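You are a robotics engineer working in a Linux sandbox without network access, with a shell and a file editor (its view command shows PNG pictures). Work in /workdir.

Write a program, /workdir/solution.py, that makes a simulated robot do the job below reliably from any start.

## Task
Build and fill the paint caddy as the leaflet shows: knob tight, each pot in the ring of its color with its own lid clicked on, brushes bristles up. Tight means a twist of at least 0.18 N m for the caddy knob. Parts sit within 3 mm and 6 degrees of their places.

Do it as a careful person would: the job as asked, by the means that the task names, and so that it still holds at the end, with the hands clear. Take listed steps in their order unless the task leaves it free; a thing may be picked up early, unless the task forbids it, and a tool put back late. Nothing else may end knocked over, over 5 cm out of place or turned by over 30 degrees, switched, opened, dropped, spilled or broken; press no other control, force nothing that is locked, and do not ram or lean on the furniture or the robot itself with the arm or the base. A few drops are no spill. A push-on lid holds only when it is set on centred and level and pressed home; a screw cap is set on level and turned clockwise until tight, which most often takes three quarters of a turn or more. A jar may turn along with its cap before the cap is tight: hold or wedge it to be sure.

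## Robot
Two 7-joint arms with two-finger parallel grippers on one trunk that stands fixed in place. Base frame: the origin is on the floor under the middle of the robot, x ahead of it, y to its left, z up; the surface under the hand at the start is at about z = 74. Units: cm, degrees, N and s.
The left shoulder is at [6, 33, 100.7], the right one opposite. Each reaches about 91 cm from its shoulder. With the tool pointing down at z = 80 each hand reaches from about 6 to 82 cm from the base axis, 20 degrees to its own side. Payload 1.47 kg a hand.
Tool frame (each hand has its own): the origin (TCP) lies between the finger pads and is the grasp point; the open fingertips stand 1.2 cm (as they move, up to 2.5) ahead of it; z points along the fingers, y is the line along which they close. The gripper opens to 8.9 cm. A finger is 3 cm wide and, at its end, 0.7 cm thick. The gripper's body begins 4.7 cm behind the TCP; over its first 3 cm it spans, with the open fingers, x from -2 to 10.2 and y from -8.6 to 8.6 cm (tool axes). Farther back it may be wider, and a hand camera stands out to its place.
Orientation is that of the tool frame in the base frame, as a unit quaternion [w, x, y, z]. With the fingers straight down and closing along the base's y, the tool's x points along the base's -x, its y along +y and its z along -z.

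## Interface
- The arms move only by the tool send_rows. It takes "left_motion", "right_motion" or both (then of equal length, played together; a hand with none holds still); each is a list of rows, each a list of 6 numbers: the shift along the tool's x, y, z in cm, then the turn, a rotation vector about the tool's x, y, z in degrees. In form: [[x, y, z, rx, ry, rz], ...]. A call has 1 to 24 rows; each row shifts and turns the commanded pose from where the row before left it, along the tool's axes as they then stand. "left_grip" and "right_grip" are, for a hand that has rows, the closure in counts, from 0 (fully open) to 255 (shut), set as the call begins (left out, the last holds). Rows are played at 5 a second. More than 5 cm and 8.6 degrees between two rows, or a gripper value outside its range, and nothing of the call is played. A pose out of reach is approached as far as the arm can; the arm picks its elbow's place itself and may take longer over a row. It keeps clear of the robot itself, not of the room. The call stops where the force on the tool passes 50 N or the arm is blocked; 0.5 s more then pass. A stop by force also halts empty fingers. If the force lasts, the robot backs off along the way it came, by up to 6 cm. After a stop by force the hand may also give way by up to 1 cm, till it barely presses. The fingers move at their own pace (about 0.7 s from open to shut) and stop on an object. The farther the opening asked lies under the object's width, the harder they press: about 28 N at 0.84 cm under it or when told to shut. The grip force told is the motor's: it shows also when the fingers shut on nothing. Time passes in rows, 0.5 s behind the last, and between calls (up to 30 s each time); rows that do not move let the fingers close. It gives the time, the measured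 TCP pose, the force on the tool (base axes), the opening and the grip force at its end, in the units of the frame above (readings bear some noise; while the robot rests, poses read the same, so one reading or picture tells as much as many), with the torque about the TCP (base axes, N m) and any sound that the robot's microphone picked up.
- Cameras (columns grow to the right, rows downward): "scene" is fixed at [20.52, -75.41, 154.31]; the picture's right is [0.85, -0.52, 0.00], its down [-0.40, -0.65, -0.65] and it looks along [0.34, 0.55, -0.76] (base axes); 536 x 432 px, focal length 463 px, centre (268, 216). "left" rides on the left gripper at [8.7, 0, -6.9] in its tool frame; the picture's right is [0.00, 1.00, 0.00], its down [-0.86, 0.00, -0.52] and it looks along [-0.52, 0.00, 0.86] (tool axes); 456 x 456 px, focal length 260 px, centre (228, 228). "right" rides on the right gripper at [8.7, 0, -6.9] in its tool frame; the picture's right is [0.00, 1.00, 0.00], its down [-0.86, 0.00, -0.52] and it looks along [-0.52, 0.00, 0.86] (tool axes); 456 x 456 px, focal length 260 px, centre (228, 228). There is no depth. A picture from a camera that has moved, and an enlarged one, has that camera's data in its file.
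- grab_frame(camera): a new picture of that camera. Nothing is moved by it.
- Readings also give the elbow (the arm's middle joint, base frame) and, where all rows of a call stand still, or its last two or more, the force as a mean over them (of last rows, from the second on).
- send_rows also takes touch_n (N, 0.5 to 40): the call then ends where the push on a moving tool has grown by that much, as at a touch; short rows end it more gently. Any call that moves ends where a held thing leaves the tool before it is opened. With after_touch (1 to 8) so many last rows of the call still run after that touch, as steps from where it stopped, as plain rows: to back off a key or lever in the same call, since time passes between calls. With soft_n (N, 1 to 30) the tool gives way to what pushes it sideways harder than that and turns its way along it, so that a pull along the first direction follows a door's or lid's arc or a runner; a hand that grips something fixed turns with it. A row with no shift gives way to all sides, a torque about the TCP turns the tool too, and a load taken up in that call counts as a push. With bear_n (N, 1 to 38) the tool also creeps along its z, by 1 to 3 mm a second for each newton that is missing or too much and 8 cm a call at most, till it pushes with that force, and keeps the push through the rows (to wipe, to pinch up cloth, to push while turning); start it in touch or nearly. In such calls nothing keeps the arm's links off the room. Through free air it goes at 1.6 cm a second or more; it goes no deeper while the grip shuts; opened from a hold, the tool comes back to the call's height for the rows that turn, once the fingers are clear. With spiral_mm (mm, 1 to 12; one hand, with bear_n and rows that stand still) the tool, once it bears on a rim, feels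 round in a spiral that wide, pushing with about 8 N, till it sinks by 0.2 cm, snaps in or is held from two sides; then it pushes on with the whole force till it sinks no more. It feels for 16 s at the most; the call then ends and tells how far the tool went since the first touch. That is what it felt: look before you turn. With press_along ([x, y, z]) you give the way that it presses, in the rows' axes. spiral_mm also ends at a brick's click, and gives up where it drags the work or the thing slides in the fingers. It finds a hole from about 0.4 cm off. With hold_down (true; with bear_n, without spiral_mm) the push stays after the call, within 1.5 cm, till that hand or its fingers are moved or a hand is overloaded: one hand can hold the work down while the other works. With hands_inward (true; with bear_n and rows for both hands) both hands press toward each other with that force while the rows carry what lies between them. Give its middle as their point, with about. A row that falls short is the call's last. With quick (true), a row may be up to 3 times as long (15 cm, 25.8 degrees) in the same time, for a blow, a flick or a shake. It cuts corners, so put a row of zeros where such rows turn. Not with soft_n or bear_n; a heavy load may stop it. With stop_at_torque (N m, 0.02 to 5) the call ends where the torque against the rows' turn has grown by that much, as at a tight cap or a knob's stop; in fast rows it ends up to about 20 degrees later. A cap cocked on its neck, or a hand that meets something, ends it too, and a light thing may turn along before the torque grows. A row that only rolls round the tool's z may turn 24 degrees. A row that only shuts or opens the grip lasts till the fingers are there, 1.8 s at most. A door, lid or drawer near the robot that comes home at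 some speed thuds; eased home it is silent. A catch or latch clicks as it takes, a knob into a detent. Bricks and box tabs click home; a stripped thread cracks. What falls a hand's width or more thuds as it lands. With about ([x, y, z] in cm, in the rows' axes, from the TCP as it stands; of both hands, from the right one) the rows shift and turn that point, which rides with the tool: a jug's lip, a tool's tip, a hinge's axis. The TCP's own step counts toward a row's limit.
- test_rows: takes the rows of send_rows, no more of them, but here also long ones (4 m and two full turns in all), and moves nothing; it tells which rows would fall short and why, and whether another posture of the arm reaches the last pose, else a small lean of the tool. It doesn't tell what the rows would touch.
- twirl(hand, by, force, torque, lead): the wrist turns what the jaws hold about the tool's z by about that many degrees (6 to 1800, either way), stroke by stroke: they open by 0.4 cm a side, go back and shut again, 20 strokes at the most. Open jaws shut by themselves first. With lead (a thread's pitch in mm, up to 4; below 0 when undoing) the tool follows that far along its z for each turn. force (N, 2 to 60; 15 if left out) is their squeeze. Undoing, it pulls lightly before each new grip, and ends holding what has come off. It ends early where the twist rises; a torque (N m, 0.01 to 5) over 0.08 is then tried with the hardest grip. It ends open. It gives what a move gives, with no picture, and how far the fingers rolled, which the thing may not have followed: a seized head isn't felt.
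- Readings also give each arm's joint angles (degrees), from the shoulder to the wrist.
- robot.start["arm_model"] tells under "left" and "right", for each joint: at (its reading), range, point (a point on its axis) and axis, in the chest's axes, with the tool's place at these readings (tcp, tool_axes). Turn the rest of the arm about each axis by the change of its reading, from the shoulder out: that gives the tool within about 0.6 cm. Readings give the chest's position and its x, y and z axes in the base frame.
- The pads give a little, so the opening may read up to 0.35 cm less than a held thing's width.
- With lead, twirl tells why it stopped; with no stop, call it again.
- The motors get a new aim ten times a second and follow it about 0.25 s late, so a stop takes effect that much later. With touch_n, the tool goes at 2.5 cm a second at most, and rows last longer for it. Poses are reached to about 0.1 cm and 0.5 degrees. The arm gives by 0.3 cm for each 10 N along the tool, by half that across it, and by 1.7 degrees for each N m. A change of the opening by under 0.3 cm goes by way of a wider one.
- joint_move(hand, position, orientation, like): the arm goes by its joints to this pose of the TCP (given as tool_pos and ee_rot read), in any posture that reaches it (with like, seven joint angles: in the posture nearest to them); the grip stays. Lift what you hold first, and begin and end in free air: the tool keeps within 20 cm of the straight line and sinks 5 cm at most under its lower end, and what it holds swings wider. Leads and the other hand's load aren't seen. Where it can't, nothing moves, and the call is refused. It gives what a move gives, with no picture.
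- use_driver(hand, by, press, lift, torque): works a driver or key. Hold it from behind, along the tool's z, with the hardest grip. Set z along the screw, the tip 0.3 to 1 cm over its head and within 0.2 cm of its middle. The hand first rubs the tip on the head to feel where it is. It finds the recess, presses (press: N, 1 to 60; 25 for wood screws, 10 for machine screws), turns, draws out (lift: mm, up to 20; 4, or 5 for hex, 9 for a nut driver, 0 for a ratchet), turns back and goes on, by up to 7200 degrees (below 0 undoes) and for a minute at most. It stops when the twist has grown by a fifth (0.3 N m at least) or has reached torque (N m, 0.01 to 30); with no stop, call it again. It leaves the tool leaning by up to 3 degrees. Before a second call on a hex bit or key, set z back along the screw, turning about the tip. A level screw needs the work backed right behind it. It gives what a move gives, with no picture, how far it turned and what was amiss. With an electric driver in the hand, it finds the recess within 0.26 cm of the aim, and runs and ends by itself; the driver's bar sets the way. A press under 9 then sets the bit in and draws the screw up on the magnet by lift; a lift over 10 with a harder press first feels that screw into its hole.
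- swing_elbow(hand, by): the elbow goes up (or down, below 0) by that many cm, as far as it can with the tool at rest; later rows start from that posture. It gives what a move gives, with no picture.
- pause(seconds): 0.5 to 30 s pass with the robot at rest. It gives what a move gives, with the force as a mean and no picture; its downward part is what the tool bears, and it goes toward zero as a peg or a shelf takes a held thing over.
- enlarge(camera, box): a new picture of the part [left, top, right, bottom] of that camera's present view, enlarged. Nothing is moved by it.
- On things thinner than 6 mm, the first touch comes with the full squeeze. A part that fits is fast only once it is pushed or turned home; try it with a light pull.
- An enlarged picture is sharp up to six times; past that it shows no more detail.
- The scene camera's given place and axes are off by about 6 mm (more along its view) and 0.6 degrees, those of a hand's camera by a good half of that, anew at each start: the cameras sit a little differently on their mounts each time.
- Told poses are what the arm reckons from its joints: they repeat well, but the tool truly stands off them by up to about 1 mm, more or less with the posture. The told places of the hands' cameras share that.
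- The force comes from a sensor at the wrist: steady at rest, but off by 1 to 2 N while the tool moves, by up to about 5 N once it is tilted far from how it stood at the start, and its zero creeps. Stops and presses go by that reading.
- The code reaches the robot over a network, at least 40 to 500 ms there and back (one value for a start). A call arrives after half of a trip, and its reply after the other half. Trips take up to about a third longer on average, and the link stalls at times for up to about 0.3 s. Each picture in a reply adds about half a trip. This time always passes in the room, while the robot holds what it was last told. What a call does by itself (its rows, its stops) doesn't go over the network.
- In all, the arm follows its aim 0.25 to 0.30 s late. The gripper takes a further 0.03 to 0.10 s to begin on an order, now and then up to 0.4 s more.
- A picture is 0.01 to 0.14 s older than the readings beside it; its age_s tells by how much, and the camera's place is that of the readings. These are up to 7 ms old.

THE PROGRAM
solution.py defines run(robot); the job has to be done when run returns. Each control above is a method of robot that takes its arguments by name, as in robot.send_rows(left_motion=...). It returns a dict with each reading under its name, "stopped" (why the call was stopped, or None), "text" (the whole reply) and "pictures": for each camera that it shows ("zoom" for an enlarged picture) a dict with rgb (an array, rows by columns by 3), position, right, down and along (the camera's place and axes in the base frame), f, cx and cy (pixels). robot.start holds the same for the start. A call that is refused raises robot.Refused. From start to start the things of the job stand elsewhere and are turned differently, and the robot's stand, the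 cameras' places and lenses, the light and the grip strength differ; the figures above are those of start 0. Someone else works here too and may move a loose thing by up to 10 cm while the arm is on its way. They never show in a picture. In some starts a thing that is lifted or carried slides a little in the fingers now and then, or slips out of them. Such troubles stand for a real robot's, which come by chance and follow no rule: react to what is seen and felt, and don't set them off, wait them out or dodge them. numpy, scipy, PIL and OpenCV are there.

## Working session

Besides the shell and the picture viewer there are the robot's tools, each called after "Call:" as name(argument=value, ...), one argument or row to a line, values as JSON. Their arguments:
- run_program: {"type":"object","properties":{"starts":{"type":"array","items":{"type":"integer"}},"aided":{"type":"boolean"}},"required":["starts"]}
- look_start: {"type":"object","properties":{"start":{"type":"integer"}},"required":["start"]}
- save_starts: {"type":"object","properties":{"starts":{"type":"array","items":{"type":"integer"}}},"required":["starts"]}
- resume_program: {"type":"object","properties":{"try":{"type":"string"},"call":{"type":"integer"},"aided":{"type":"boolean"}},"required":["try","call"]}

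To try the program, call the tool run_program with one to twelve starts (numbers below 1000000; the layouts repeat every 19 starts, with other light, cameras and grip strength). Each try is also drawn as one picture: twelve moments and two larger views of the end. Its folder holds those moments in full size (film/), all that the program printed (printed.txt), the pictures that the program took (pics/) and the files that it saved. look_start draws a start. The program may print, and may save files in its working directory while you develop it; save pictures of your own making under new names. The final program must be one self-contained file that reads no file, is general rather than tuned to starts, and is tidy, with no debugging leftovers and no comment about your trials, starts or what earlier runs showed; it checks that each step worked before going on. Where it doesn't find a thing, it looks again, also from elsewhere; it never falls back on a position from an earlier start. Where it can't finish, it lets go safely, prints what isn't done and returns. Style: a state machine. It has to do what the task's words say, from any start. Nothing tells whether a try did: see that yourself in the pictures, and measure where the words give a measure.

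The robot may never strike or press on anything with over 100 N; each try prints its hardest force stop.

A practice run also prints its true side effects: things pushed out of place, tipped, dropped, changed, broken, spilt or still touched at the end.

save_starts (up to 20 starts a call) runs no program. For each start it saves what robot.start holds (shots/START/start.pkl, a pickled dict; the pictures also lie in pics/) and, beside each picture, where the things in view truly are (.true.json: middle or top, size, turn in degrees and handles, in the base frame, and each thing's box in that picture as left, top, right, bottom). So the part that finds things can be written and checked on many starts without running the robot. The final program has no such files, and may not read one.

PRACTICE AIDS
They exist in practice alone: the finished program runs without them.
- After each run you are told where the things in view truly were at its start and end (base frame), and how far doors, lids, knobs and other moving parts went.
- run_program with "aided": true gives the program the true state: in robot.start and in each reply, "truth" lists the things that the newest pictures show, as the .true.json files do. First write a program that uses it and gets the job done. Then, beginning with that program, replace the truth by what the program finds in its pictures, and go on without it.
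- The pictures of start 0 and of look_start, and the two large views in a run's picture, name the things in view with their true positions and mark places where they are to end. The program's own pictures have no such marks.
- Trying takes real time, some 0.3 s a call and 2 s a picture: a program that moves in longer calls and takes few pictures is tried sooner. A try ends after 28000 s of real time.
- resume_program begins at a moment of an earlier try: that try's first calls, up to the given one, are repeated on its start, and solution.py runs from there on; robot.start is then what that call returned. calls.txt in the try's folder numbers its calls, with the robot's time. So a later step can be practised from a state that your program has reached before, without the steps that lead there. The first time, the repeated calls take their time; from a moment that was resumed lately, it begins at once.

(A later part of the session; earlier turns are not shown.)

Call:
run_program(
  starts=[129,131,132,133,134,135,136,137,138,139,140,141],
)

```text
start 129: the program ran to its end; ended at 1026 s after 526 calls; force stops 0; side effects: none; picture: runs/027_start129/film.png
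truly, at the start (base frame, cm): caddy base middle [67.3, -6.7, 81.0], turned -89.0 degrees; red paint pot middle [60.4, 19.4, 75.9], turned -113.0 degrees; orange paint pot middle [51.5, 3.5, 75.9], turned 154.0 degrees; yellow paint pot middle [89.5, 18.2, 75.9], turned 24.0 degrees; green paint pot middle [48.4, 30.1, 75.9], turned 119.0 degrees; blue paint pot middle [75.3, 20.1, 75.9], turned 73.0 degrees; purple paint pot middle [45.3, 13.1, 75.9], turned -54.0 degrees; spacer tube middle [83.4, -10.7, 76.6], turned 41.0 degrees; brush holder middle [73.2, 37.8, 74.9], turned 71.0 degrees; carrying grip middle [68.6, 7.7, 76.0], turned 119.0 degrees; chubby brush middle [70.3, -24.4, 83.1], turned 106.0 degrees; chubby brush middle [71.8, -29.7, 83.1], turned 176.0 degrees; chubby brush middle [73.3, -35.0, 83.1], turned -114.0 degrees; chubby brush middle [74.8, -40.3, 83.1], turned -44.0 degrees; red pot lid middle [43.4, -31.4, 74.6], turned -1.0 degrees; orange pot lid middle [84.4, -37.0, 74.6], turned 103.0 degrees
truly, at the end (base frame, cm): caddy base middle [67.3, -6.7, 81.0], turned -89.0 degrees; red paint pot middle [60.0, -6.8, 77.7], turned -127.0 degrees; orange paint pot middle [63.7, -13.1, 77.7], turned -145.0 degrees; yellow paint pot middle [71.0, -13.0, 77.7], turned -35.0 degrees; green paint pot middle [74.6, -6.6, 77.7], turned 98.0 degrees; blue paint pot middle [70.8, -0.4, 77.7], turned 6.0 degrees; purple paint pot middle [63.6, -0.4, 77.7], turned -120.0 degrees; spacer tube middle [67.2, -6.8, 78.4], turned 98.0 degrees; brush holder middle [67.2, -6.7, 81.9], turned 91.0 degrees; carrying grip middle [67.3, -6.7, 84.8], turned 146.0 degrees; chubby brush middle [70.3, -24.4, 83.1], turned 106.0 degrees; chubby brush middle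 [71.8, -29.7, 83.1], turned 176.0 degrees; chubby brush middle [73.3, -35.0, 83.1], turned -114.0 degrees; chubby brush middle [74.8, -40.3, 83.1], turned -44.0 degrees; red pot lid middle [60.0, -6.8, 79.6], turned 19.0 degrees; orange pot lid middle [84.4, -37.0, 74.6], turned 103.0 degrees
Trouble: the right hand did not get where it was sent (stopped in row 19 (right hand): the held thing left the tool; the commanded pose is now the measured one)
Trouble: the red lid does not go into its place
Trouble: there is no place to put the red lid down
Trouble: there is no place to put the red lid down
Trouble: there is no place to put the red lid down
Trouble: there is no place to put the red lid down
Trouble: there is no place to put the red lid down
Trouble: there is no place to put the red lid down
Trouble: there is no place to put the red lid down
Trouble: there is no place to put the red lid down
Not done: there is no place to put the red lid down; not in place: red lid, orange lid, blue lid, teal brush, teal brush, teal brush, teal brush

start 131: the program ran to its end; ended at 1556 s after 712 calls; force stops 0; side effects: none; picture: runs/027_start131/film.png
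truly, at the start (base frame, cm): caddy base middle [66.3, -11.3, 81.0], turned 0.0 degrees; red paint pot middle [60.4, 7.0, 75.9], turned 142.0 degrees; orange paint pot middle [79.2, 28.7, 75.9], turned 83.0 degrees; yellow paint pot middle [78.9, 4.7, 75.9], turned 156.0 degrees; green paint pot middle [45.0, 5.6, 75.9], turned 49.0 degrees; blue paint pot middle [68.1, 12.6, 75.9], turned 99.0 degrees; purple paint pot middle [53.8, 23.6, 75.9], turned -98.0 degrees; spacer tube middle [54.7, 5.5, 76.6], turned 61.0 degrees; brush holder middle [66.7, 22.9, 74.9], turned 13.0 degrees; carrying grip middle [39.1, 15.8, 76.0], turned -68.0 degrees; chubby brush middle [66.7, -35.5, 83.1], turned 98.0 degrees; chubby brush middle [67.4, -40.9, 83.1], turned 168.0 degrees; chubby brush middle [68.1, -46.4, 83.1], turned -122.0 degrees; chubby brush middle [68.9, -51.8, 83.1], turned -52.0 degrees; red pot lid middle [34.0, -27.5, 74.6], turned -111.0 degrees; orange pot lid middle [53.6, -34.3, 74.6], turned -3.0 degrees
truly, at the end (base frame, cm): caddy base middle [66.3, -11.3, 81.0], turned 0.0 degrees; red paint pot middle [66.3, -18.6, 77.7], turned 158.0 degrees; orange paint pot middle [72.7, -14.9, 77.7], turned -2.0 degrees; yellow paint pot middle [72.6, -7.6, 77.7], turned 140.0 degrees; green paint pot middle [66.3, -4.0, 77.7], turned 26.0 degrees; blue paint pot middle [60.0, -7.7, 77.7], turned 113.0 degrees; purple paint pot middle [60.1, -15.0, 77.7], turned -105.0 degrees; spacer tube middle [66.4, -11.3, 78.4], turned 29.0 degrees; brush holder middle [66.3, -11.3, 81.9], turned 90.0 degrees; carrying grip middle [66.4, -11.3, 84.8], turned -120.0 degrees; chubby brush middle [68.5, -9.0, 84.3], turned -165.0 degrees; chubby brush middle [68.6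, -13.5, 84.3], turned -119.0 degrees; chubby brush middle [64.1, -9.1, 84.3], turned -129.0 degrees; chubby brush middle [64.2, -13.6, 84.3], turned 8.0 degrees; red pot lid middle [66.3, -18.6, 79.5], turned 151.0 degrees; orange pot lid middle [72.7, -14.9, 79.5], turned 0.0 degrees
Trouble: the right hand did not get where it was sent (stopped in row 16 (right hand): the held thing left the tool; the commanded pose is now the measured one)
The caddy is built and filled.

start 132: the program ran to its end; ended at 969 s after 538 calls; force stops 0; side effects: none; picture: runs/027_start132/film.png
truly, at the start (base frame, cm): caddy base middle [59.1, 2.5, 81.0], turned -91.0 degrees; red paint pot middle [67.7, 52.1, 75.9], turned 24.0 degrees; orange paint pot middle [81.1, 25.8, 75.9], turned -164.0 degrees; yellow paint pot middle [41.0, 16.1, 75.9], turned 132.0 degrees; green paint pot middle [67.7, 19.2, 75.9], turned 92.0 degrees; blue paint pot middle [61.9, 34.1, 75.9], turned -1.0 degrees; purple paint pot middle [38.0, 43.4, 75.9], turned -43.0 degrees; spacer tube middle [59.5, 19.0, 76.6], turned -176.0 degrees; brush holder middle [38.6, 0.6, 74.9], turned 81.0 degrees; carrying grip middle [46.2, 22.6, 76.0], turned 130.0 degrees; chubby brush middle [63.8, -15.7, 83.1], turned 73.0 degrees; chubby brush middle [62.2, -21.0, 83.1], turned 143.0 degrees; chubby brush middle [60.6, -26.2, 83.1], turned -147.0 degrees; chubby brush middle [59.0, -31.5, 83.1], turned -77.0 degrees; red pot lid middle [51.5, -30.7, 74.6], turned -103.0 degrees; orange pot lid middle [37.5, -11.5, 74.6], turned 56.0 degrees
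truly, at the end (base frame, cm): caddy base middle [59.1, 2.5, 81.0], turned -91.0 degrees; red paint pot middle [51.8, 2.7, 77.7], turned -22.0 degrees; orange paint pot middle [55.4, -3.7, 77.7], turned -105.0 degrees; green paint pot middle [66.4, 2.4, 77.7], turned 76.0 degrees; blue paint pot middle [62.9, 8.7, 77.7], turned -78.0 degrees; purple paint pot middle [55.6, 8.9, 77.7], turned 24.0 degrees; spacer tube middle [59.1, 2.5, 78.4], turned 168.0 degrees; brush holder middle [59.1, 2.5, 81.9], turned -1.0 degrees; carrying grip middle [59.1, 2.5, 84.8], turned 98.0 degrees; chubby brush middle [61.5, 4.8, 84.3], turned 74.0 degrees; chubby brush middle [61.3, 0.1, 84.3], turned 69.0 degrees; chubby brush middle [56.9, 4.8, 84.3], turned 124.0 degrees; chubby brush middle [56.8, 0.3, 84.3], turned -38.0 degrees; red pot lid middle [51.8, 2.7, 79.5], turned -44.0 degrees; orange pot lid middle [55.4, -3.7, 79.5], turned 108.0 degrees; yellow pot lid middle [62.7, -3.9, 79.5], turned 102.0 degrees
The caddy is built and filled.

start 133: the program ran to its end; ended at 1257 s after 563 calls; force stops 0; side effects: none; picture: runs/027_start133/film.png
truly, at the start (base frame, cm): caddy base middle [60.5, -6.3, 81.0], turned -77.0 degrees; red paint pot middle [79.0, 26.1, 75.9], turned 150.0 degrees; orange paint pot middle [42.5, 34.7, 75.9], turned -114.0 degrees; yellow paint pot middle [36.9, -5.7, 75.9], turned -161.0 degrees; green paint pot middle [61.3, 15.1, 75.9], turned 85.0 degrees; blue paint pot middle [47.0, 10.6, 75.9], turned -38.0 degrees; purple paint pot middle [40.4, 24.6, 75.9], turned 172.0 degrees; spacer tube middle [43.2, 1.9, 76.6], turned 76.0 degrees; brush holder middle [69.5, 32.1, 74.9], turned 26.0 degrees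; carrying grip middle [49.9, 19.0, 76.0], turned 149.0 degrees; chubby brush middle [67.8, -25.9, 83.1], turned 94.0 degrees; chubby brush middle [68.2, -31.4, 83.1], turned 164.0 degrees; chubby brush middle [68.6, -36.9, 83.1], turned -126.0 degrees; chubby brush middle [69.0, -42.3, 83.1], turned -56.0 degrees; red pot lid middle [56.9, -47.5, 74.6], turned -115.0 degrees; orange pot lid middle [42.0, -25.3, 74.6], turned -164.0 degrees
truly, at the end (base frame, cm): caddy base middle [60.5, -6.3, 81.0], turned -76.0 degrees; red paint pot middle [53.5, -8.0, 77.7], turned 141.0 degrees; yellow paint pot middle [65.6, -11.5, 77.7], turned 123.0 degrees; green paint pot middle [67.6, -4.5, 77.7], turned -29.0 degrees; blue paint pot middle [62.6, 0.7, 77.7], turned -95.0 degrees; purple paint pot middle [55.5, -0.9, 77.7], turned -92.0 degrees; spacer tube middle [60.6, -6.3, 78.4], turned 81.0 degrees; brush holder middle [60.5, -6.3, 81.9], turned -76.0 degrees; carrying grip middle [60.5, -6.2, 84.8], turned 175.0 degrees; chubby brush middle [62.1, -3.4, 84.3], turned 103.0 degrees; chubby brush middle [63.3, -8.0, 84.3], turned 83.0 degrees; chubby brush middle [57.8, -4.7, 84.3], turned -117.0 degrees; chubby brush middle [58.9, -9.0, 84.3], turned 13.0 degrees; red pot lid middle [53.5, -8.0, 79.5], turned -57.0 degrees; orange pot lid middle [58.5, -13.2, 79.5], turned 112.0 degrees; yellow pot lid middle [65.6, -11.5, 79.5], turned -73.0 degrees
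Trouble: the fingers did not close on the orange lid
The caddy is built and filled.

start 134: the program ran to its end; ended at 1174 s after 582 calls; force stops 0; side effects: none; picture: runs/027_start134/film.png
truly, at the start (base frame, cm): caddy base middle [62.0, -2.0, 81.0], turned -90.0 degrees; red paint pot middle [51.6, 33.0, 75.9], turned 59.0 degrees; orange paint pot middle [49.0, 25.0, 75.9], turned 117.0 degrees; yellow paint pot middle [65.0, 45.2, 75.9], turned 62.0 degrees; green paint pot middle [64.5, 28.9, 75.9], turned 97.0 degrees; blue paint pot middle [73.0, 24.7, 75.9], turned 160.0 degrees; purple paint pot middle [46.4, 8.2, 75.9], turned 66.0 degrees; spacer tube middle [43.5, -6.7, 76.6], turned 17.0 degrees; brush holder middle [61.4, 15.0, 74.9], turned -31.0 degrees; carrying grip middle [49.9, 18.6, 76.0], turned 4.0 degrees; chubby brush middle [64.3, -19.1, 83.1], turned 97.0 degrees; chubby brush middle [65.0, -24.6, 83.1], turned 167.0 degrees; chubby brush middle [65.7, -30.0, 83.1], turned -123.0 degrees; chubby brush middle [66.4, -35.5, 83.1], turned -53.0 degrees; red pot lid middle [55.1, -21.4, 74.6], turned -41.0 degrees; orange pot lid middle [72.6, -46.2, 74.6], turned 64.0 degrees
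truly, at the end (base frame, cm): caddy base middle [62.0, -2.0, 81.0], turned -90.0 degrees; red paint pot middle [54.8, -2.0, 77.7], turned 29.0 degrees; orange paint pot middle [58.4, -8.3, 77.7], turned 50.0 degrees; green paint pot middle [69.4, -2.0, 77.7], turned 74.0 degrees; blue paint pot middle [65.7, 4.3, 77.7], turned 93.0 degrees; purple paint pot middle [58.4, 4.3, 77.7], turned -1.0 degrees; spacer tube middle [62.0, -2.0, 78.4], turned 8.0 degrees; brush holder middle [62.0, -2.0, 81.9], turned -90.0 degrees; carrying grip middle [62.0, -2.0, 84.8], turned 49.0 degrees; chubby brush middle [64.3, 0.3, 84.3], turned 74.0 degrees; chubby brush middle [64.3, -4.3, 84.3], turned 68.0 degrees; chubby brush middle [59.8, 0.2, 84.3], turned -132.0 degrees; chubby brush middle [59.8, -4.3, 84.3], turned -2.0 degrees; red pot lid middle [54.8, -2.0, 79.5], turned -56.0 degrees; orange pot lid middle [58.4, -8.3, 79.5], turned 169.0 degrees; yellow pot lid middle [65.7, -8.3, 79.5], turned 127.0 degrees
The caddy is built and filled.

start 135: the program ran to its end; ended at 1248 s after 589 calls; force stops 0; side effects: none; picture: runs/027_start135/film.png
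truly, at the start (base frame, cm): caddy base middle [62.0, -12.0, 81.0], turned -90.0 degrees; red paint pot middle [77.3, 35.8, 75.9], turned -151.0 degrees; orange paint pot middle [56.1, 6.1, 75.9], turned -2.0 degrees; yellow paint pot middle [68.9, 10.4, 75.9], turned 12.0 degrees; green paint pot middle [72.3, 16.7, 75.9], turned 174.0 degrees; blue paint pot middle [44.0, -2.4, 75.9], turned 20.0 degrees; purple paint pot middle [66.5, 25.6, 75.9], turned -67.0 degrees; spacer tube middle [58.9, 22.6, 76.6], turned -151.0 degrees; brush holder middle [33.2, 21.7, 74.9], turned 58.0 degrees; carrying grip middle [40.0, 6.1, 76.0], turned 50.0 degrees; chubby brush middle [70.9, -30.2, 83.1], turned 95.0 degrees; chubby brush middle [71.3, -35.6, 83.1], turned 165.0 degrees; chubby brush middle [71.7, -41.1, 83.1], turned -125.0 degrees; chubby brush middle [72.2, -46.6, 83.1], turned -55.0 degrees; red pot lid middle [40.9, -50.4, 74.6], turned 146.0 degrees; orange pot lid middle [50.5, -50.3, 74.6], turned -15.0 degrees
truly, at the end (base frame, cm): caddy base middle [62.0, -12.0, 81.0], turned -90.0 degrees; red paint pot middle [54.7, -12.0, 77.7], turned 179.0 degrees; orange paint pot middle [58.4, -18.3, 77.7], turned 51.0 degrees; green paint pot middle [69.3, -11.9, 77.7], turned 47.0 degrees; blue paint pot middle [65.7, -5.6, 77.7], turned 80.0 degrees; spacer tube middle [62.1, -12.0, 78.4], turned -145.0 degrees; brush holder middle [62.0, -12.0, 81.9], turned 91.0 degrees; carrying grip middle [62.0, -12.0, 84.8], turned 14.0 degrees; chubby brush middle [64.3, -9.7, 84.3], turned 91.0 degrees; chubby brush middle [64.3, -14.2, 84.3], turned 70.0 degrees; chubby brush middle [59.8, -9.7, 84.3], turned -129.0 degrees; chubby brush middle [59.8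, -14.2, 84.3], turned 1.0 degrees; red pot lid middle [54.7, -12.0, 79.5], turned 123.0 degrees; orange pot lid middle [58.4, -18.3, 79.5], turned 98.0 degrees; yellow pot lid middle [65.7, -18.3, 79.5], turned -121.0 degrees; green pot lid middle [69.3, -11.9, 79.5], turned -22.0 degrees
The caddy is built and filled.

start 136: the program ran to its end; ended at 1029 s after 573 calls; force stops 0; side effects: none; picture: runs/027_start136/film.png
truly, at the start (base frame, cm): caddy base middle [61.4, -12.8, 81.0], turned -85.0 degrees; red paint pot middle [42.3, 21.7, 75.9], turned -146.0 degrees; orange paint pot middle [66.3, 13.3, 75.9], turned 86.0 degrees; yellow paint pot middle [70.6, 26.1, 75.9], turned 99.0 degrees; green paint pot middle [48.6, 14.4, 75.9], turned -158.0 degrees; blue paint pot middle [68.2, 1.6, 75.9], turned 179.0 degrees; purple paint pot middle [53.8, 3.4, 75.9], turned 6.0 degrees; spacer tube middle [42.7, -12.4, 76.6], turned 9.0 degrees; brush holder middle [76.5, 11.1, 74.9], turned -156.0 degrees; carrying grip middle [80.9, 19.1, 76.0], turned -57.0 degrees; chubby brush middle [71.8, -38.7, 83.1], turned 84.0 degrees; chubby brush middle [71.2, -44.2, 83.1], turned 154.0 degrees; chubby brush middle [70.7, -49.7, 83.1], turned -136.0 degrees; chubby brush middle [70.1, -55.1, 83.1], turned -66.0 degrees; red pot lid middle [62.8, -40.6, 74.6], turned -151.0 degrees; orange pot lid middle [39.6, -51.7, 74.6], turned -154.0 degrees
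truly, at the end (base frame, cm): caddy base middle [61.4, -12.8, 81.0], turned -85.0 degrees; red paint pot middle [54.2, -13.5, 77.7], turned -160.0 degrees; orange paint pot middle [58.4, -19.4, 77.7], turned 151.0 degrees; yellow paint pot middle [65.7, -18.8, 77.7], turned 104.0 degrees; green paint pot middle [68.7, -12.2, 77.7], turned -167.0 degrees; purple paint pot middle [57.3, -6.9, 77.7], turned 48.0 degrees; spacer tube middle [61.4, -12.8, 78.4], turned 15.0 degrees; brush holder middle [61.4, -12.9, 81.9], turned 95.0 degrees; carrying grip middle [61.4, -12.8, 84.8], turned -97.0 degrees; chubby brush middle [63.5, -10.3, 84.3], turned 93.0 degrees; chubby brush middle [63.9, -15.0, 84.3], turned 73.0 degrees; chubby brush middle [59.0, -10.9, 84.3], turned -126.0 degrees; chubby brush middle [59.4, -15.3, 84.3], turned 3.0 degrees; red pot lid middle [54.2, -13.5, 79.5], turned -154.0 degrees; orange pot lid middle [58.4, -19.4, 79.5], turned 174.0 degrees; yellow pot lid middle [65.7, -18.8, 79.5], turned -138.0 degrees
The caddy is built and filled.

start 137: the program ran to its end; ended at 952 s after 537 calls; force stops 0; side effects: none; picture: runs/027_start137/film.png
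truly, at the start (base frame, cm): caddy base middle [57.0, 3.0, 81.0], turned -90.0 degrees; red paint pot middle [54.2, 19.9, 75.9], turned 28.0 degrees; orange paint pot middle [51.2, 41.3, 75.9], turned -146.0 degrees; yellow paint pot middle [63.1, 34.0, 75.9], turned 179.0 degrees; green paint pot middle [33.1, 33.0, 75.9], turned 127.0 degrees; blue paint pot middle [42.0, 24.5, 75.9], turned -92.0 degrees; purple paint pot middle [61.4, 26.8, 75.9], turned -89.0 degrees; spacer tube middle [67.2, 44.1, 76.6], turned -176.0 degrees; brush holder middle [83.7, 30.4, 74.9], turned -141.0 degrees; carrying grip middle [42.3, 11.4, 76.0], turned -141.0 degrees; chubby brush middle [64.7, -16.2, 83.1], turned 94.0 degrees; chubby brush middle [65.2, -21.7, 83.1], turned 164.0 degrees; chubby brush middle [65.6, -27.1, 83.1], turned -126.0 degrees; chubby brush middle [66.0, -32.6, 83.1], turned -56.0 degrees; red pot lid middle [72.4, -0.5, 74.6], turned -24.0 degrees; orange pot lid middle [74.7, -30.8, 74.6], turned 48.0 degrees
truly, at the end (base frame, cm): caddy base middle [57.0, 3.0, 81.0], turned -90.0 degrees; red paint pot middle [49.8, 3.0, 77.7], turned 13.0 degrees; orange paint pot middle [53.4, -3.3, 77.7], turned 131.0 degrees; green paint pot middle [64.3, 3.1, 77.7], turned 158.0 degrees; blue paint pot middle [60.7, 9.4, 77.7], turned -40.0 degrees; purple paint pot middle [53.4, 9.4, 77.7], turned -111.0 degrees; spacer tube middle [57.0, 3.1, 78.4], turned 155.0 degrees; brush holder middle [57.0, 3.0, 81.9], turned -180.0 degrees; carrying grip middle [57.0, 3.0, 84.8], turned -140.0 degrees; chubby brush middle [59.3, 5.2, 84.3], turned 90.0 degrees; chubby brush middle [59.3, 0.7, 84.3], turned 70.0 degrees; chubby brush middle [54.8, 5.2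, 84.3], turned -129.0 degrees; chubby brush middle [54.8, 0.8, 84.3], turned -8.0 degrees; red pot lid middle [49.8, 3.0, 79.5], turned -17.0 degrees; orange pot lid middle [53.4, -3.3, 79.5], turned 137.0 degrees; yellow pot lid middle [60.7, -3.3, 79.5], turned 50.0 degrees
The caddy is built and filled.

start 138: the program ran to its end; ended at 1032 s after 538 calls; force stops 0; side effects: none; picture: runs/027_start138/film.png
truly, at the start (base frame, cm): caddy base middle [62.2, 0.8, 81.0], turned 5.0 degrees; red paint pot middle [61.8, 20.8, 75.9], turned -101.0 degrees; orange paint pot middle [38.4, 12.4, 75.9], turned -64.0 degrees; yellow paint pot middle [68.0, 16.2, 75.9], turned 14.0 degrees; green paint pot middle [53.6, 16.4, 75.9], turned 175.0 degrees; blue paint pot middle [29.8, 16.7, 75.9], turned -178.0 degrees; purple paint pot middle [61.7, 27.1, 75.9], turned 123.0 degrees; spacer tube middle [76.9, 34.4, 76.6], turned -90.0 degrees; brush holder middle [58.1, 43.3, 74.9], turned -80.0 degrees; carrying grip middle [45.4, 5.7, 76.0], turned -118.0 degrees; chubby brush middle [65.2, -18.1, 83.1], turned 92.0 degrees; chubby brush middle [65.5, -23.6, 83.1], turned 162.0 degrees; chubby brush middle [65.7, -29.1, 83.1], turned -128.0 degrees; chubby brush middle [65.9, -34.6, 83.1], turned -58.0 degrees; red pot lid middle [53.2, -15.3, 74.6], turned 92.0 degrees; orange pot lid middle [54.6, -22.3, 74.6], turned -169.0 degrees
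truly, at the end (base frame, cm): caddy base middle [62.2, 0.7, 81.0], turned 5.0 degrees; red paint pot middle [62.8, -6.5, 77.7], turned -96.0 degrees; orange paint pot middle [68.8, -2.3, 77.7], turned -112.0 degrees; yellow paint pot middle [68.2, 4.9, 77.7], turned 19.0 degrees; green paint pot middle [61.6, 8.0, 77.7], turned 142.0 degrees; blue paint pot middle [55.6, 3.9, 77.7], turned 127.0 degrees; purple paint pot middle [56.2, -3.4, 77.7], turned 120.0 degrees; spacer tube middle [62.2, 0.7, 78.4], turned -146.0 degrees; brush holder middle [62.2, 0.8, 81.9], turned -85.0 degrees; carrying grip middle [62.2, 0.7, 84.8], turned -135.0 degrees; chubby brush middle [64.2, 3.3, 84.3], turned 80.0 degrees; chubby brush middle [64.7, -1.3, 84.3], turned 75.0 degrees; chubby brush middle [59.8, 2.8, 84.3], turned -124.0 degrees; chubby brush middle [60.1, -1.7, 84.3], turned -3.0 degrees; red pot lid middle [62.8, -6.5, 79.5], turned 134.0 degrees; orange pot lid middle [68.8, -2.3, 79.5], turned 143.0 degrees
The caddy is built and filled.

start 139: the program ran to its end; ended at 1175 s after 596 calls; force stops 0; side effects: none; picture: runs/027_start139/film.png
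truly, at the start (base frame, cm): caddy base middle [60.2, -11.1, 81.0], turned -82.0 degrees; red paint pot middle [53.9, 5.4, 75.9], turned -41.0 degrees; orange paint pot middle [79.2, 18.0, 75.9], turned 134.0 degrees; yellow paint pot middle [51.6, 28.3, 75.9], turned -7.0 degrees; green paint pot middle [48.3, 13.4, 75.9], turned -76.0 degrees; blue paint pot middle [64.6, 31.3, 75.9], turned 88.0 degrees; purple paint pot middle [40.0, 25.8, 75.9], turned 157.0 degrees; spacer tube middle [39.7, -13.2, 76.6], turned 113.0 degrees; brush holder middle [39.2, 11.7, 74.9], turned -147.0 degrees; carrying grip middle [57.2, 24.6, 76.0], turned 87.0 degrees; chubby brush middle [64.0, -27.4, 83.1], turned 88.0 degrees; chubby brush middle [63.8, -32.9, 83.1], turned 158.0 degrees; chubby brush middle [63.6, -38.4, 83.1], turned -132.0 degrees; chubby brush middle [63.4, -43.9, 83.1], turned -62.0 degrees; red pot lid middle [42.4, -24.3, 74.6], turned -77.0 degrees; orange pot lid middle [75.6, -43.5, 74.6], turned -59.0 degrees
truly, at the end (base frame, cm): caddy base middle [60.2, -11.1, 81.0], turned -82.0 degrees; red paint pot middle [53.0, -12.1, 77.7], turned -40.0 degrees; orange paint pot middle [57.5, -17.8, 77.7], turned 142.0 degrees; yellow paint pot middle [64.7, -16.8, 77.7], turned 15.0 degrees; green paint pot middle [67.4, -10.1, 77.7], turned -144.0 degrees; blue paint pot middle [63.0, -4.3, 77.7], turned 21.0 degrees; purple paint pot middle [55.7, -5.3, 77.7], turned -113.0 degrees; spacer tube middle [60.2, -11.1, 78.4], turned 43.0 degrees; brush holder middle [60.2, -11.0, 81.9], turned -82.0 degrees; carrying grip middle [60.2, -11.1, 84.8], turned 51.0 degrees; chubby brush middle [62.2, -8.4, 84.3], turned 98.0 degrees; chubby brush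 middle [62.8, -13.0, 84.3], turned 79.0 degrees; chubby brush middle [57.7, -9.1, 84.3], turned -122.0 degrees; chubby brush middle [58.3, -13.6, 84.3], turned 1.0 degrees; red pot lid middle [53.0, -12.1, 79.5], turned -113.0 degrees; orange pot lid middle [57.5, -17.8, 79.5], turned -35.0 degrees
The caddy is built and filled.

start 140: the program ran to its end; ended at 1026 s after 534 calls; force stops 0; side effects: none; picture: runs/027_start140/film.png
truly, at the start (base frame, cm): caddy base middle [60.8, 1.7, 81.0], turned -87.0 degrees; red paint pot middle [63.4, 51.9, 75.9], turned -102.0 degrees; orange paint pot middle [44.9, 36.7, 75.9], turned -150.0 degrees; yellow paint pot middle [51.8, 43.3, 75.9], turned -127.0 degrees; green paint pot middle [59.7, 24.0, 75.9], turned -17.0 degrees; blue paint pot middle [44.1, 6.7, 75.9], turned -36.0 degrees; purple paint pot middle [40.3, 18.5, 75.9], turned -151.0 degrees; spacer tube middle [49.2, 26.1, 76.6], turned 81.0 degrees; brush holder middle [71.3, 19.0, 74.9], turned -106.0 degrees; carrying grip middle [67.7, 27.6, 76.0], turned -51.0 degrees; chubby brush middle [63.3, -17.0, 83.1], turned 91.0 degrees; chubby brush middle [63.4, -22.5, 83.1], turned 161.0 degrees; chubby brush middle [63.5, -28.0, 83.1], turned -129.0 degrees; chubby brush middle [63.6, -33.5, 83.1], turned -59.0 degrees; red pot lid middle [41.2, -31.9, 74.6], turned 29.0 degrees; orange pot lid middle [79.3, -35.1, 74.6], turned -54.0 degrees
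truly, at the end (base frame, cm): caddy base middle [60.8, 1.7, 81.0], turned -87.0 degrees; red paint pot middle [53.5, 1.4, 77.7], turned -152.0 degrees; orange paint pot middle [57.5, -4.8, 77.7], turned 115.0 degrees; yellow paint pot middle [64.8, -4.4, 77.7], turned 121.0 degrees; green paint pot middle [68.1, 2.1, 77.7], turned -37.0 degrees; blue paint pot middle [64.2, 8.3, 77.7], turned -71.0 degrees; purple paint pot middle [56.9, 7.9, 77.7], turned -51.0 degrees; spacer tube middle [60.8, 1.7, 78.4], turned 60.0 degrees; brush holder middle [60.8, 1.7, 81.9], turned -178.0 degrees; carrying grip middle [60.8, 1.7, 84.8], turned -70.0 degrees; chubby brush middle [63.0, 4.2, 84.3], turned 77.0 degrees; chubby brush middle [63.2, -0.4, 84.3], turned 78.0 degrees; chubby brush middle [58.5, 4.0, 84.3], turned -127.0 degrees; chubby brush middle [58.6, -0.6, 84.4], turned -12.0 degrees; red pot lid middle [53.5, 1.4, 79.5], turned 166.0 degrees; orange pot lid middle [57.5, -4.8, 79.5], turned 0.0 degrees
The caddy is built and filled.

start 141: the program ran to its end; ended at 1020 s after 558 calls; force stops 0; side effects: none; picture: runs/027_start141/film.png
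truly, at the start (base frame, cm): caddy base middle [62.0, 3.0, 81.0], turned -90.0 degrees; red paint pot middle [70.7, 36.4, 75.9], turned 163.0 degrees; orange paint pot middle [58.2, 29.0, 75.9], turned -101.0 degrees; yellow paint pot middle [60.9, 18.2, 75.9], turned -129.0 degrees; green paint pot middle [73.5, 47.1, 75.9], turned -121.0 degrees; blue paint pot middle [57.8, 35.5, 75.9], turned -39.0 degrees; purple paint pot middle [41.2, 26.7, 75.9], turned -143.0 degrees; spacer tube middle [35.3, 34.4, 76.6], turned 74.0 degrees; brush holder middle [51.7, 44.8, 74.9], turned 21.0 degrees; carrying grip middle [71.5, 29.1, 76.0], turned 49.0 degrees; chubby brush middle [68.8, -14.2, 83.1], turned 91.0 degrees; chubby brush middle [68.8, -19.7, 83.1], turned 161.0 degrees; chubby brush middle [68.9, -25.2, 83.1], turned -129.0 degrees; chubby brush middle [68.9, -30.7, 83.1], turned -59.0 degrees; red pot lid middle [54.7, -22.5, 74.6], turned 55.0 degrees; orange pot lid middle [42.6, -11.6, 74.6], turned -172.0 degrees
truly, at the end (base frame, cm): caddy base middle [62.0, 3.0, 81.0], turned -90.0 degrees; red paint pot middle [54.8, 3.1, 77.7], turned 133.0 degrees; orange paint pot middle [58.4, -3.2, 77.7], turned -168.0 degrees; green paint pot middle [69.4, 3.0, 77.7], turned -167.0 degrees; blue paint pot middle [65.7, 9.3, 77.7], turned -62.0 degrees; purple paint pot middle [58.4, 9.3, 77.7], turned -61.0 degrees; spacer tube middle [62.0, 3.1, 78.4], turned 112.0 degrees; brush holder middle [62.0, 3.0, 81.9], turned -90.0 degrees; carrying grip middle [62.0, 3.0, 84.8], turned -4.0 degrees; chubby brush middle [64.3, 5.3, 84.3], turned 75.0 degrees; chubby brush middle [64.3, 0.7, 84.3], turned 55.0 degrees; chubby brush middle [59.8, 5.3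, 84.3], turned -137.0 degrees; chubby brush middle [59.7, 0.9, 84.3], turned -14.0 degrees; red pot lid middle [54.8, 3.1, 79.5], turned 70.0 degrees; orange pot lid middle [58.4, -3.2, 79.5], turned -113.0 degrees; yellow pot lid middle [65.7, -3.3, 79.5], turned 22.0 degrees
The caddy is built and filled.
```

```bash
cd /workdir && cat dev/brief.sh && grep -n "red lid\|Trouble\|TROUBLE" runs/027_start129/log.txt | cut -c1-220 | head -60
```

```text
#!/bin/sh
# compact view of a log between two patterns / line numbers
sed 's/ M [-0-9.]* o / o /; s/ez [0-9.]* J \[[^]]*\]//; s/send_ //; s/the force on the tool changed by as much as was asked.*commanded pose now[^[]*/TOUCH /' "$1" | cut -c1-${W:-170}
77: 106.9   mounts [array([0.09, 0.05, 0.15, 0.18, 0.13, 0.05]), array([-0.07,  0.07,  0.35,  0.19,  0.19, -0.09])] parts [('grey spacer', [83.5, -10.5]), ('black brush holder', [72.8, 37.8]), ('brown carrying grip', [68
589: 862.8 TROUBLE the right hand did not get where it was sent (stopped in row 19 (right hand): the held thing left the tool; the commanded pose is now the measured one) | 3.3 | right_joint angles: [10.6, 25.6, 7.2, 87.
644: 948.1   plan red lid right cost 2.8 lean -10 at [ 43.46 -31.34  74.  ] tilt 0 yaw 0 -> (-29, 0) base cpu 2.9
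645: 948.1 APPROACH red lid
648: 957.5 GRASP red lid
654: 963.6 LIFT red lid
657: 964.9 CARRY red lid
659: 969.8 ALIGN red lid
665: 971.5 INSERT red lid
669: 977.4 ALIGN red lid
675: 979.0 INSERT red lid
679: 985.1 ALIGN red lid
685: 986.8 INSERT red lid
690: 993.5 ALIGN red lid
696: 995.2 INSERT red lid
700:1000.1 TROUBLE the red lid does not go into its place | ce: [0.5, 0.0, 0.2] | right_mean force: [0.29, -0.06, 0.44] | right_moment: [-0.01, 0.06, -0.02] | right_opening: 4.08 | right_gripper_force: 28.4 | right_joint
702:1000.1 RECOVER red lid
704:1001.5 TROUBLE there is no place to put the red lid down | rce: [0.6, 0.1, 0.3] | right_mean force: [0.63, 0.22, 0.19] | right_moment: [-0.02, 0.08, -0.01] | right_opening: 4.08 | right_gripper_force: 28.1 | right_jo
706:1001.5 RECOVER red lid
708:1003.1 TROUBLE there is no place to put the red lid down | force: [0.7, 0.1, 0.2] | right_mean force: [0.71, 0.2, 0.18] | right_moment: [-0.01, 0.1, -0.02] | right_opening: 4.08 | right_gripper_force: 28.3 | right_jo
710:1003.1 RECOVER red lid
712:1004.7 TROUBLE there is no place to put the red lid down | orce: [0.6, 0.1, 0.3] | right_mean force: [0.65, 0.11, 0.2] | right_moment: [-0.01, 0.08, -0.01] | right_opening: 4.08 | right_gripper_force: 28.0 | right_jo
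714:1004.7 RECOVER red lid
716:1006.4 TROUBLE there is no place to put the red lid down | rce: [0.7, 0.1, 0.3] | right_mean force: [0.69, 0.07, 0.23] | right_moment: [-0.01, 0.09, -0.01] | right_opening: 4.08 | right_gripper_force: 27.8 | right_jo
718:1006.4 RECOVER red lid
720:1008.0 TROUBLE there is no place to put the red lid down | orce: [0.7, -0.1, 0.1] | right_mean force: [0.74, 0.06, 0.18] | right_moment: [0.02, 0.1, -0.02] | right_opening: 4.08 | right_gripper_force: 27.5 | right_jo
722:1008.0 RECOVER red lid
724:1009.6 TROUBLE there is no place to put the red lid down | ce: [0.6, 0.0, -0.1] | right_mean force: [0.67, 0.08, 0.03] | right_moment: [-0.01, 0.09, -0.01] | right_opening: 4.08 | right_gripper_force: 27.6 | right_jo
726:1009.6 RECOVER red lid
728:1011.3 TROUBLE there is no place to put the red lid down | rce: [0.6, 0.1, 0.0] | right_mean force: [0.63, 0.06, 0.01] | right_moment: [-0.02, 0.08, -0.01] | right_opening: 4.08 | right_gripper_force: 27.9 | right_jo
730:1011.3 RECOVER red lid
732:1012.9 TROUBLE there is no place to put the red lid down | force: [0.6, 0.3, 0.0] | right_mean force: [0.53, 0.12, 0.04] | right_moment: [-0.04, 0.09, 0.0] | right_opening: 4.08 | right_gripper_force: 27.8 | right_jo
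```

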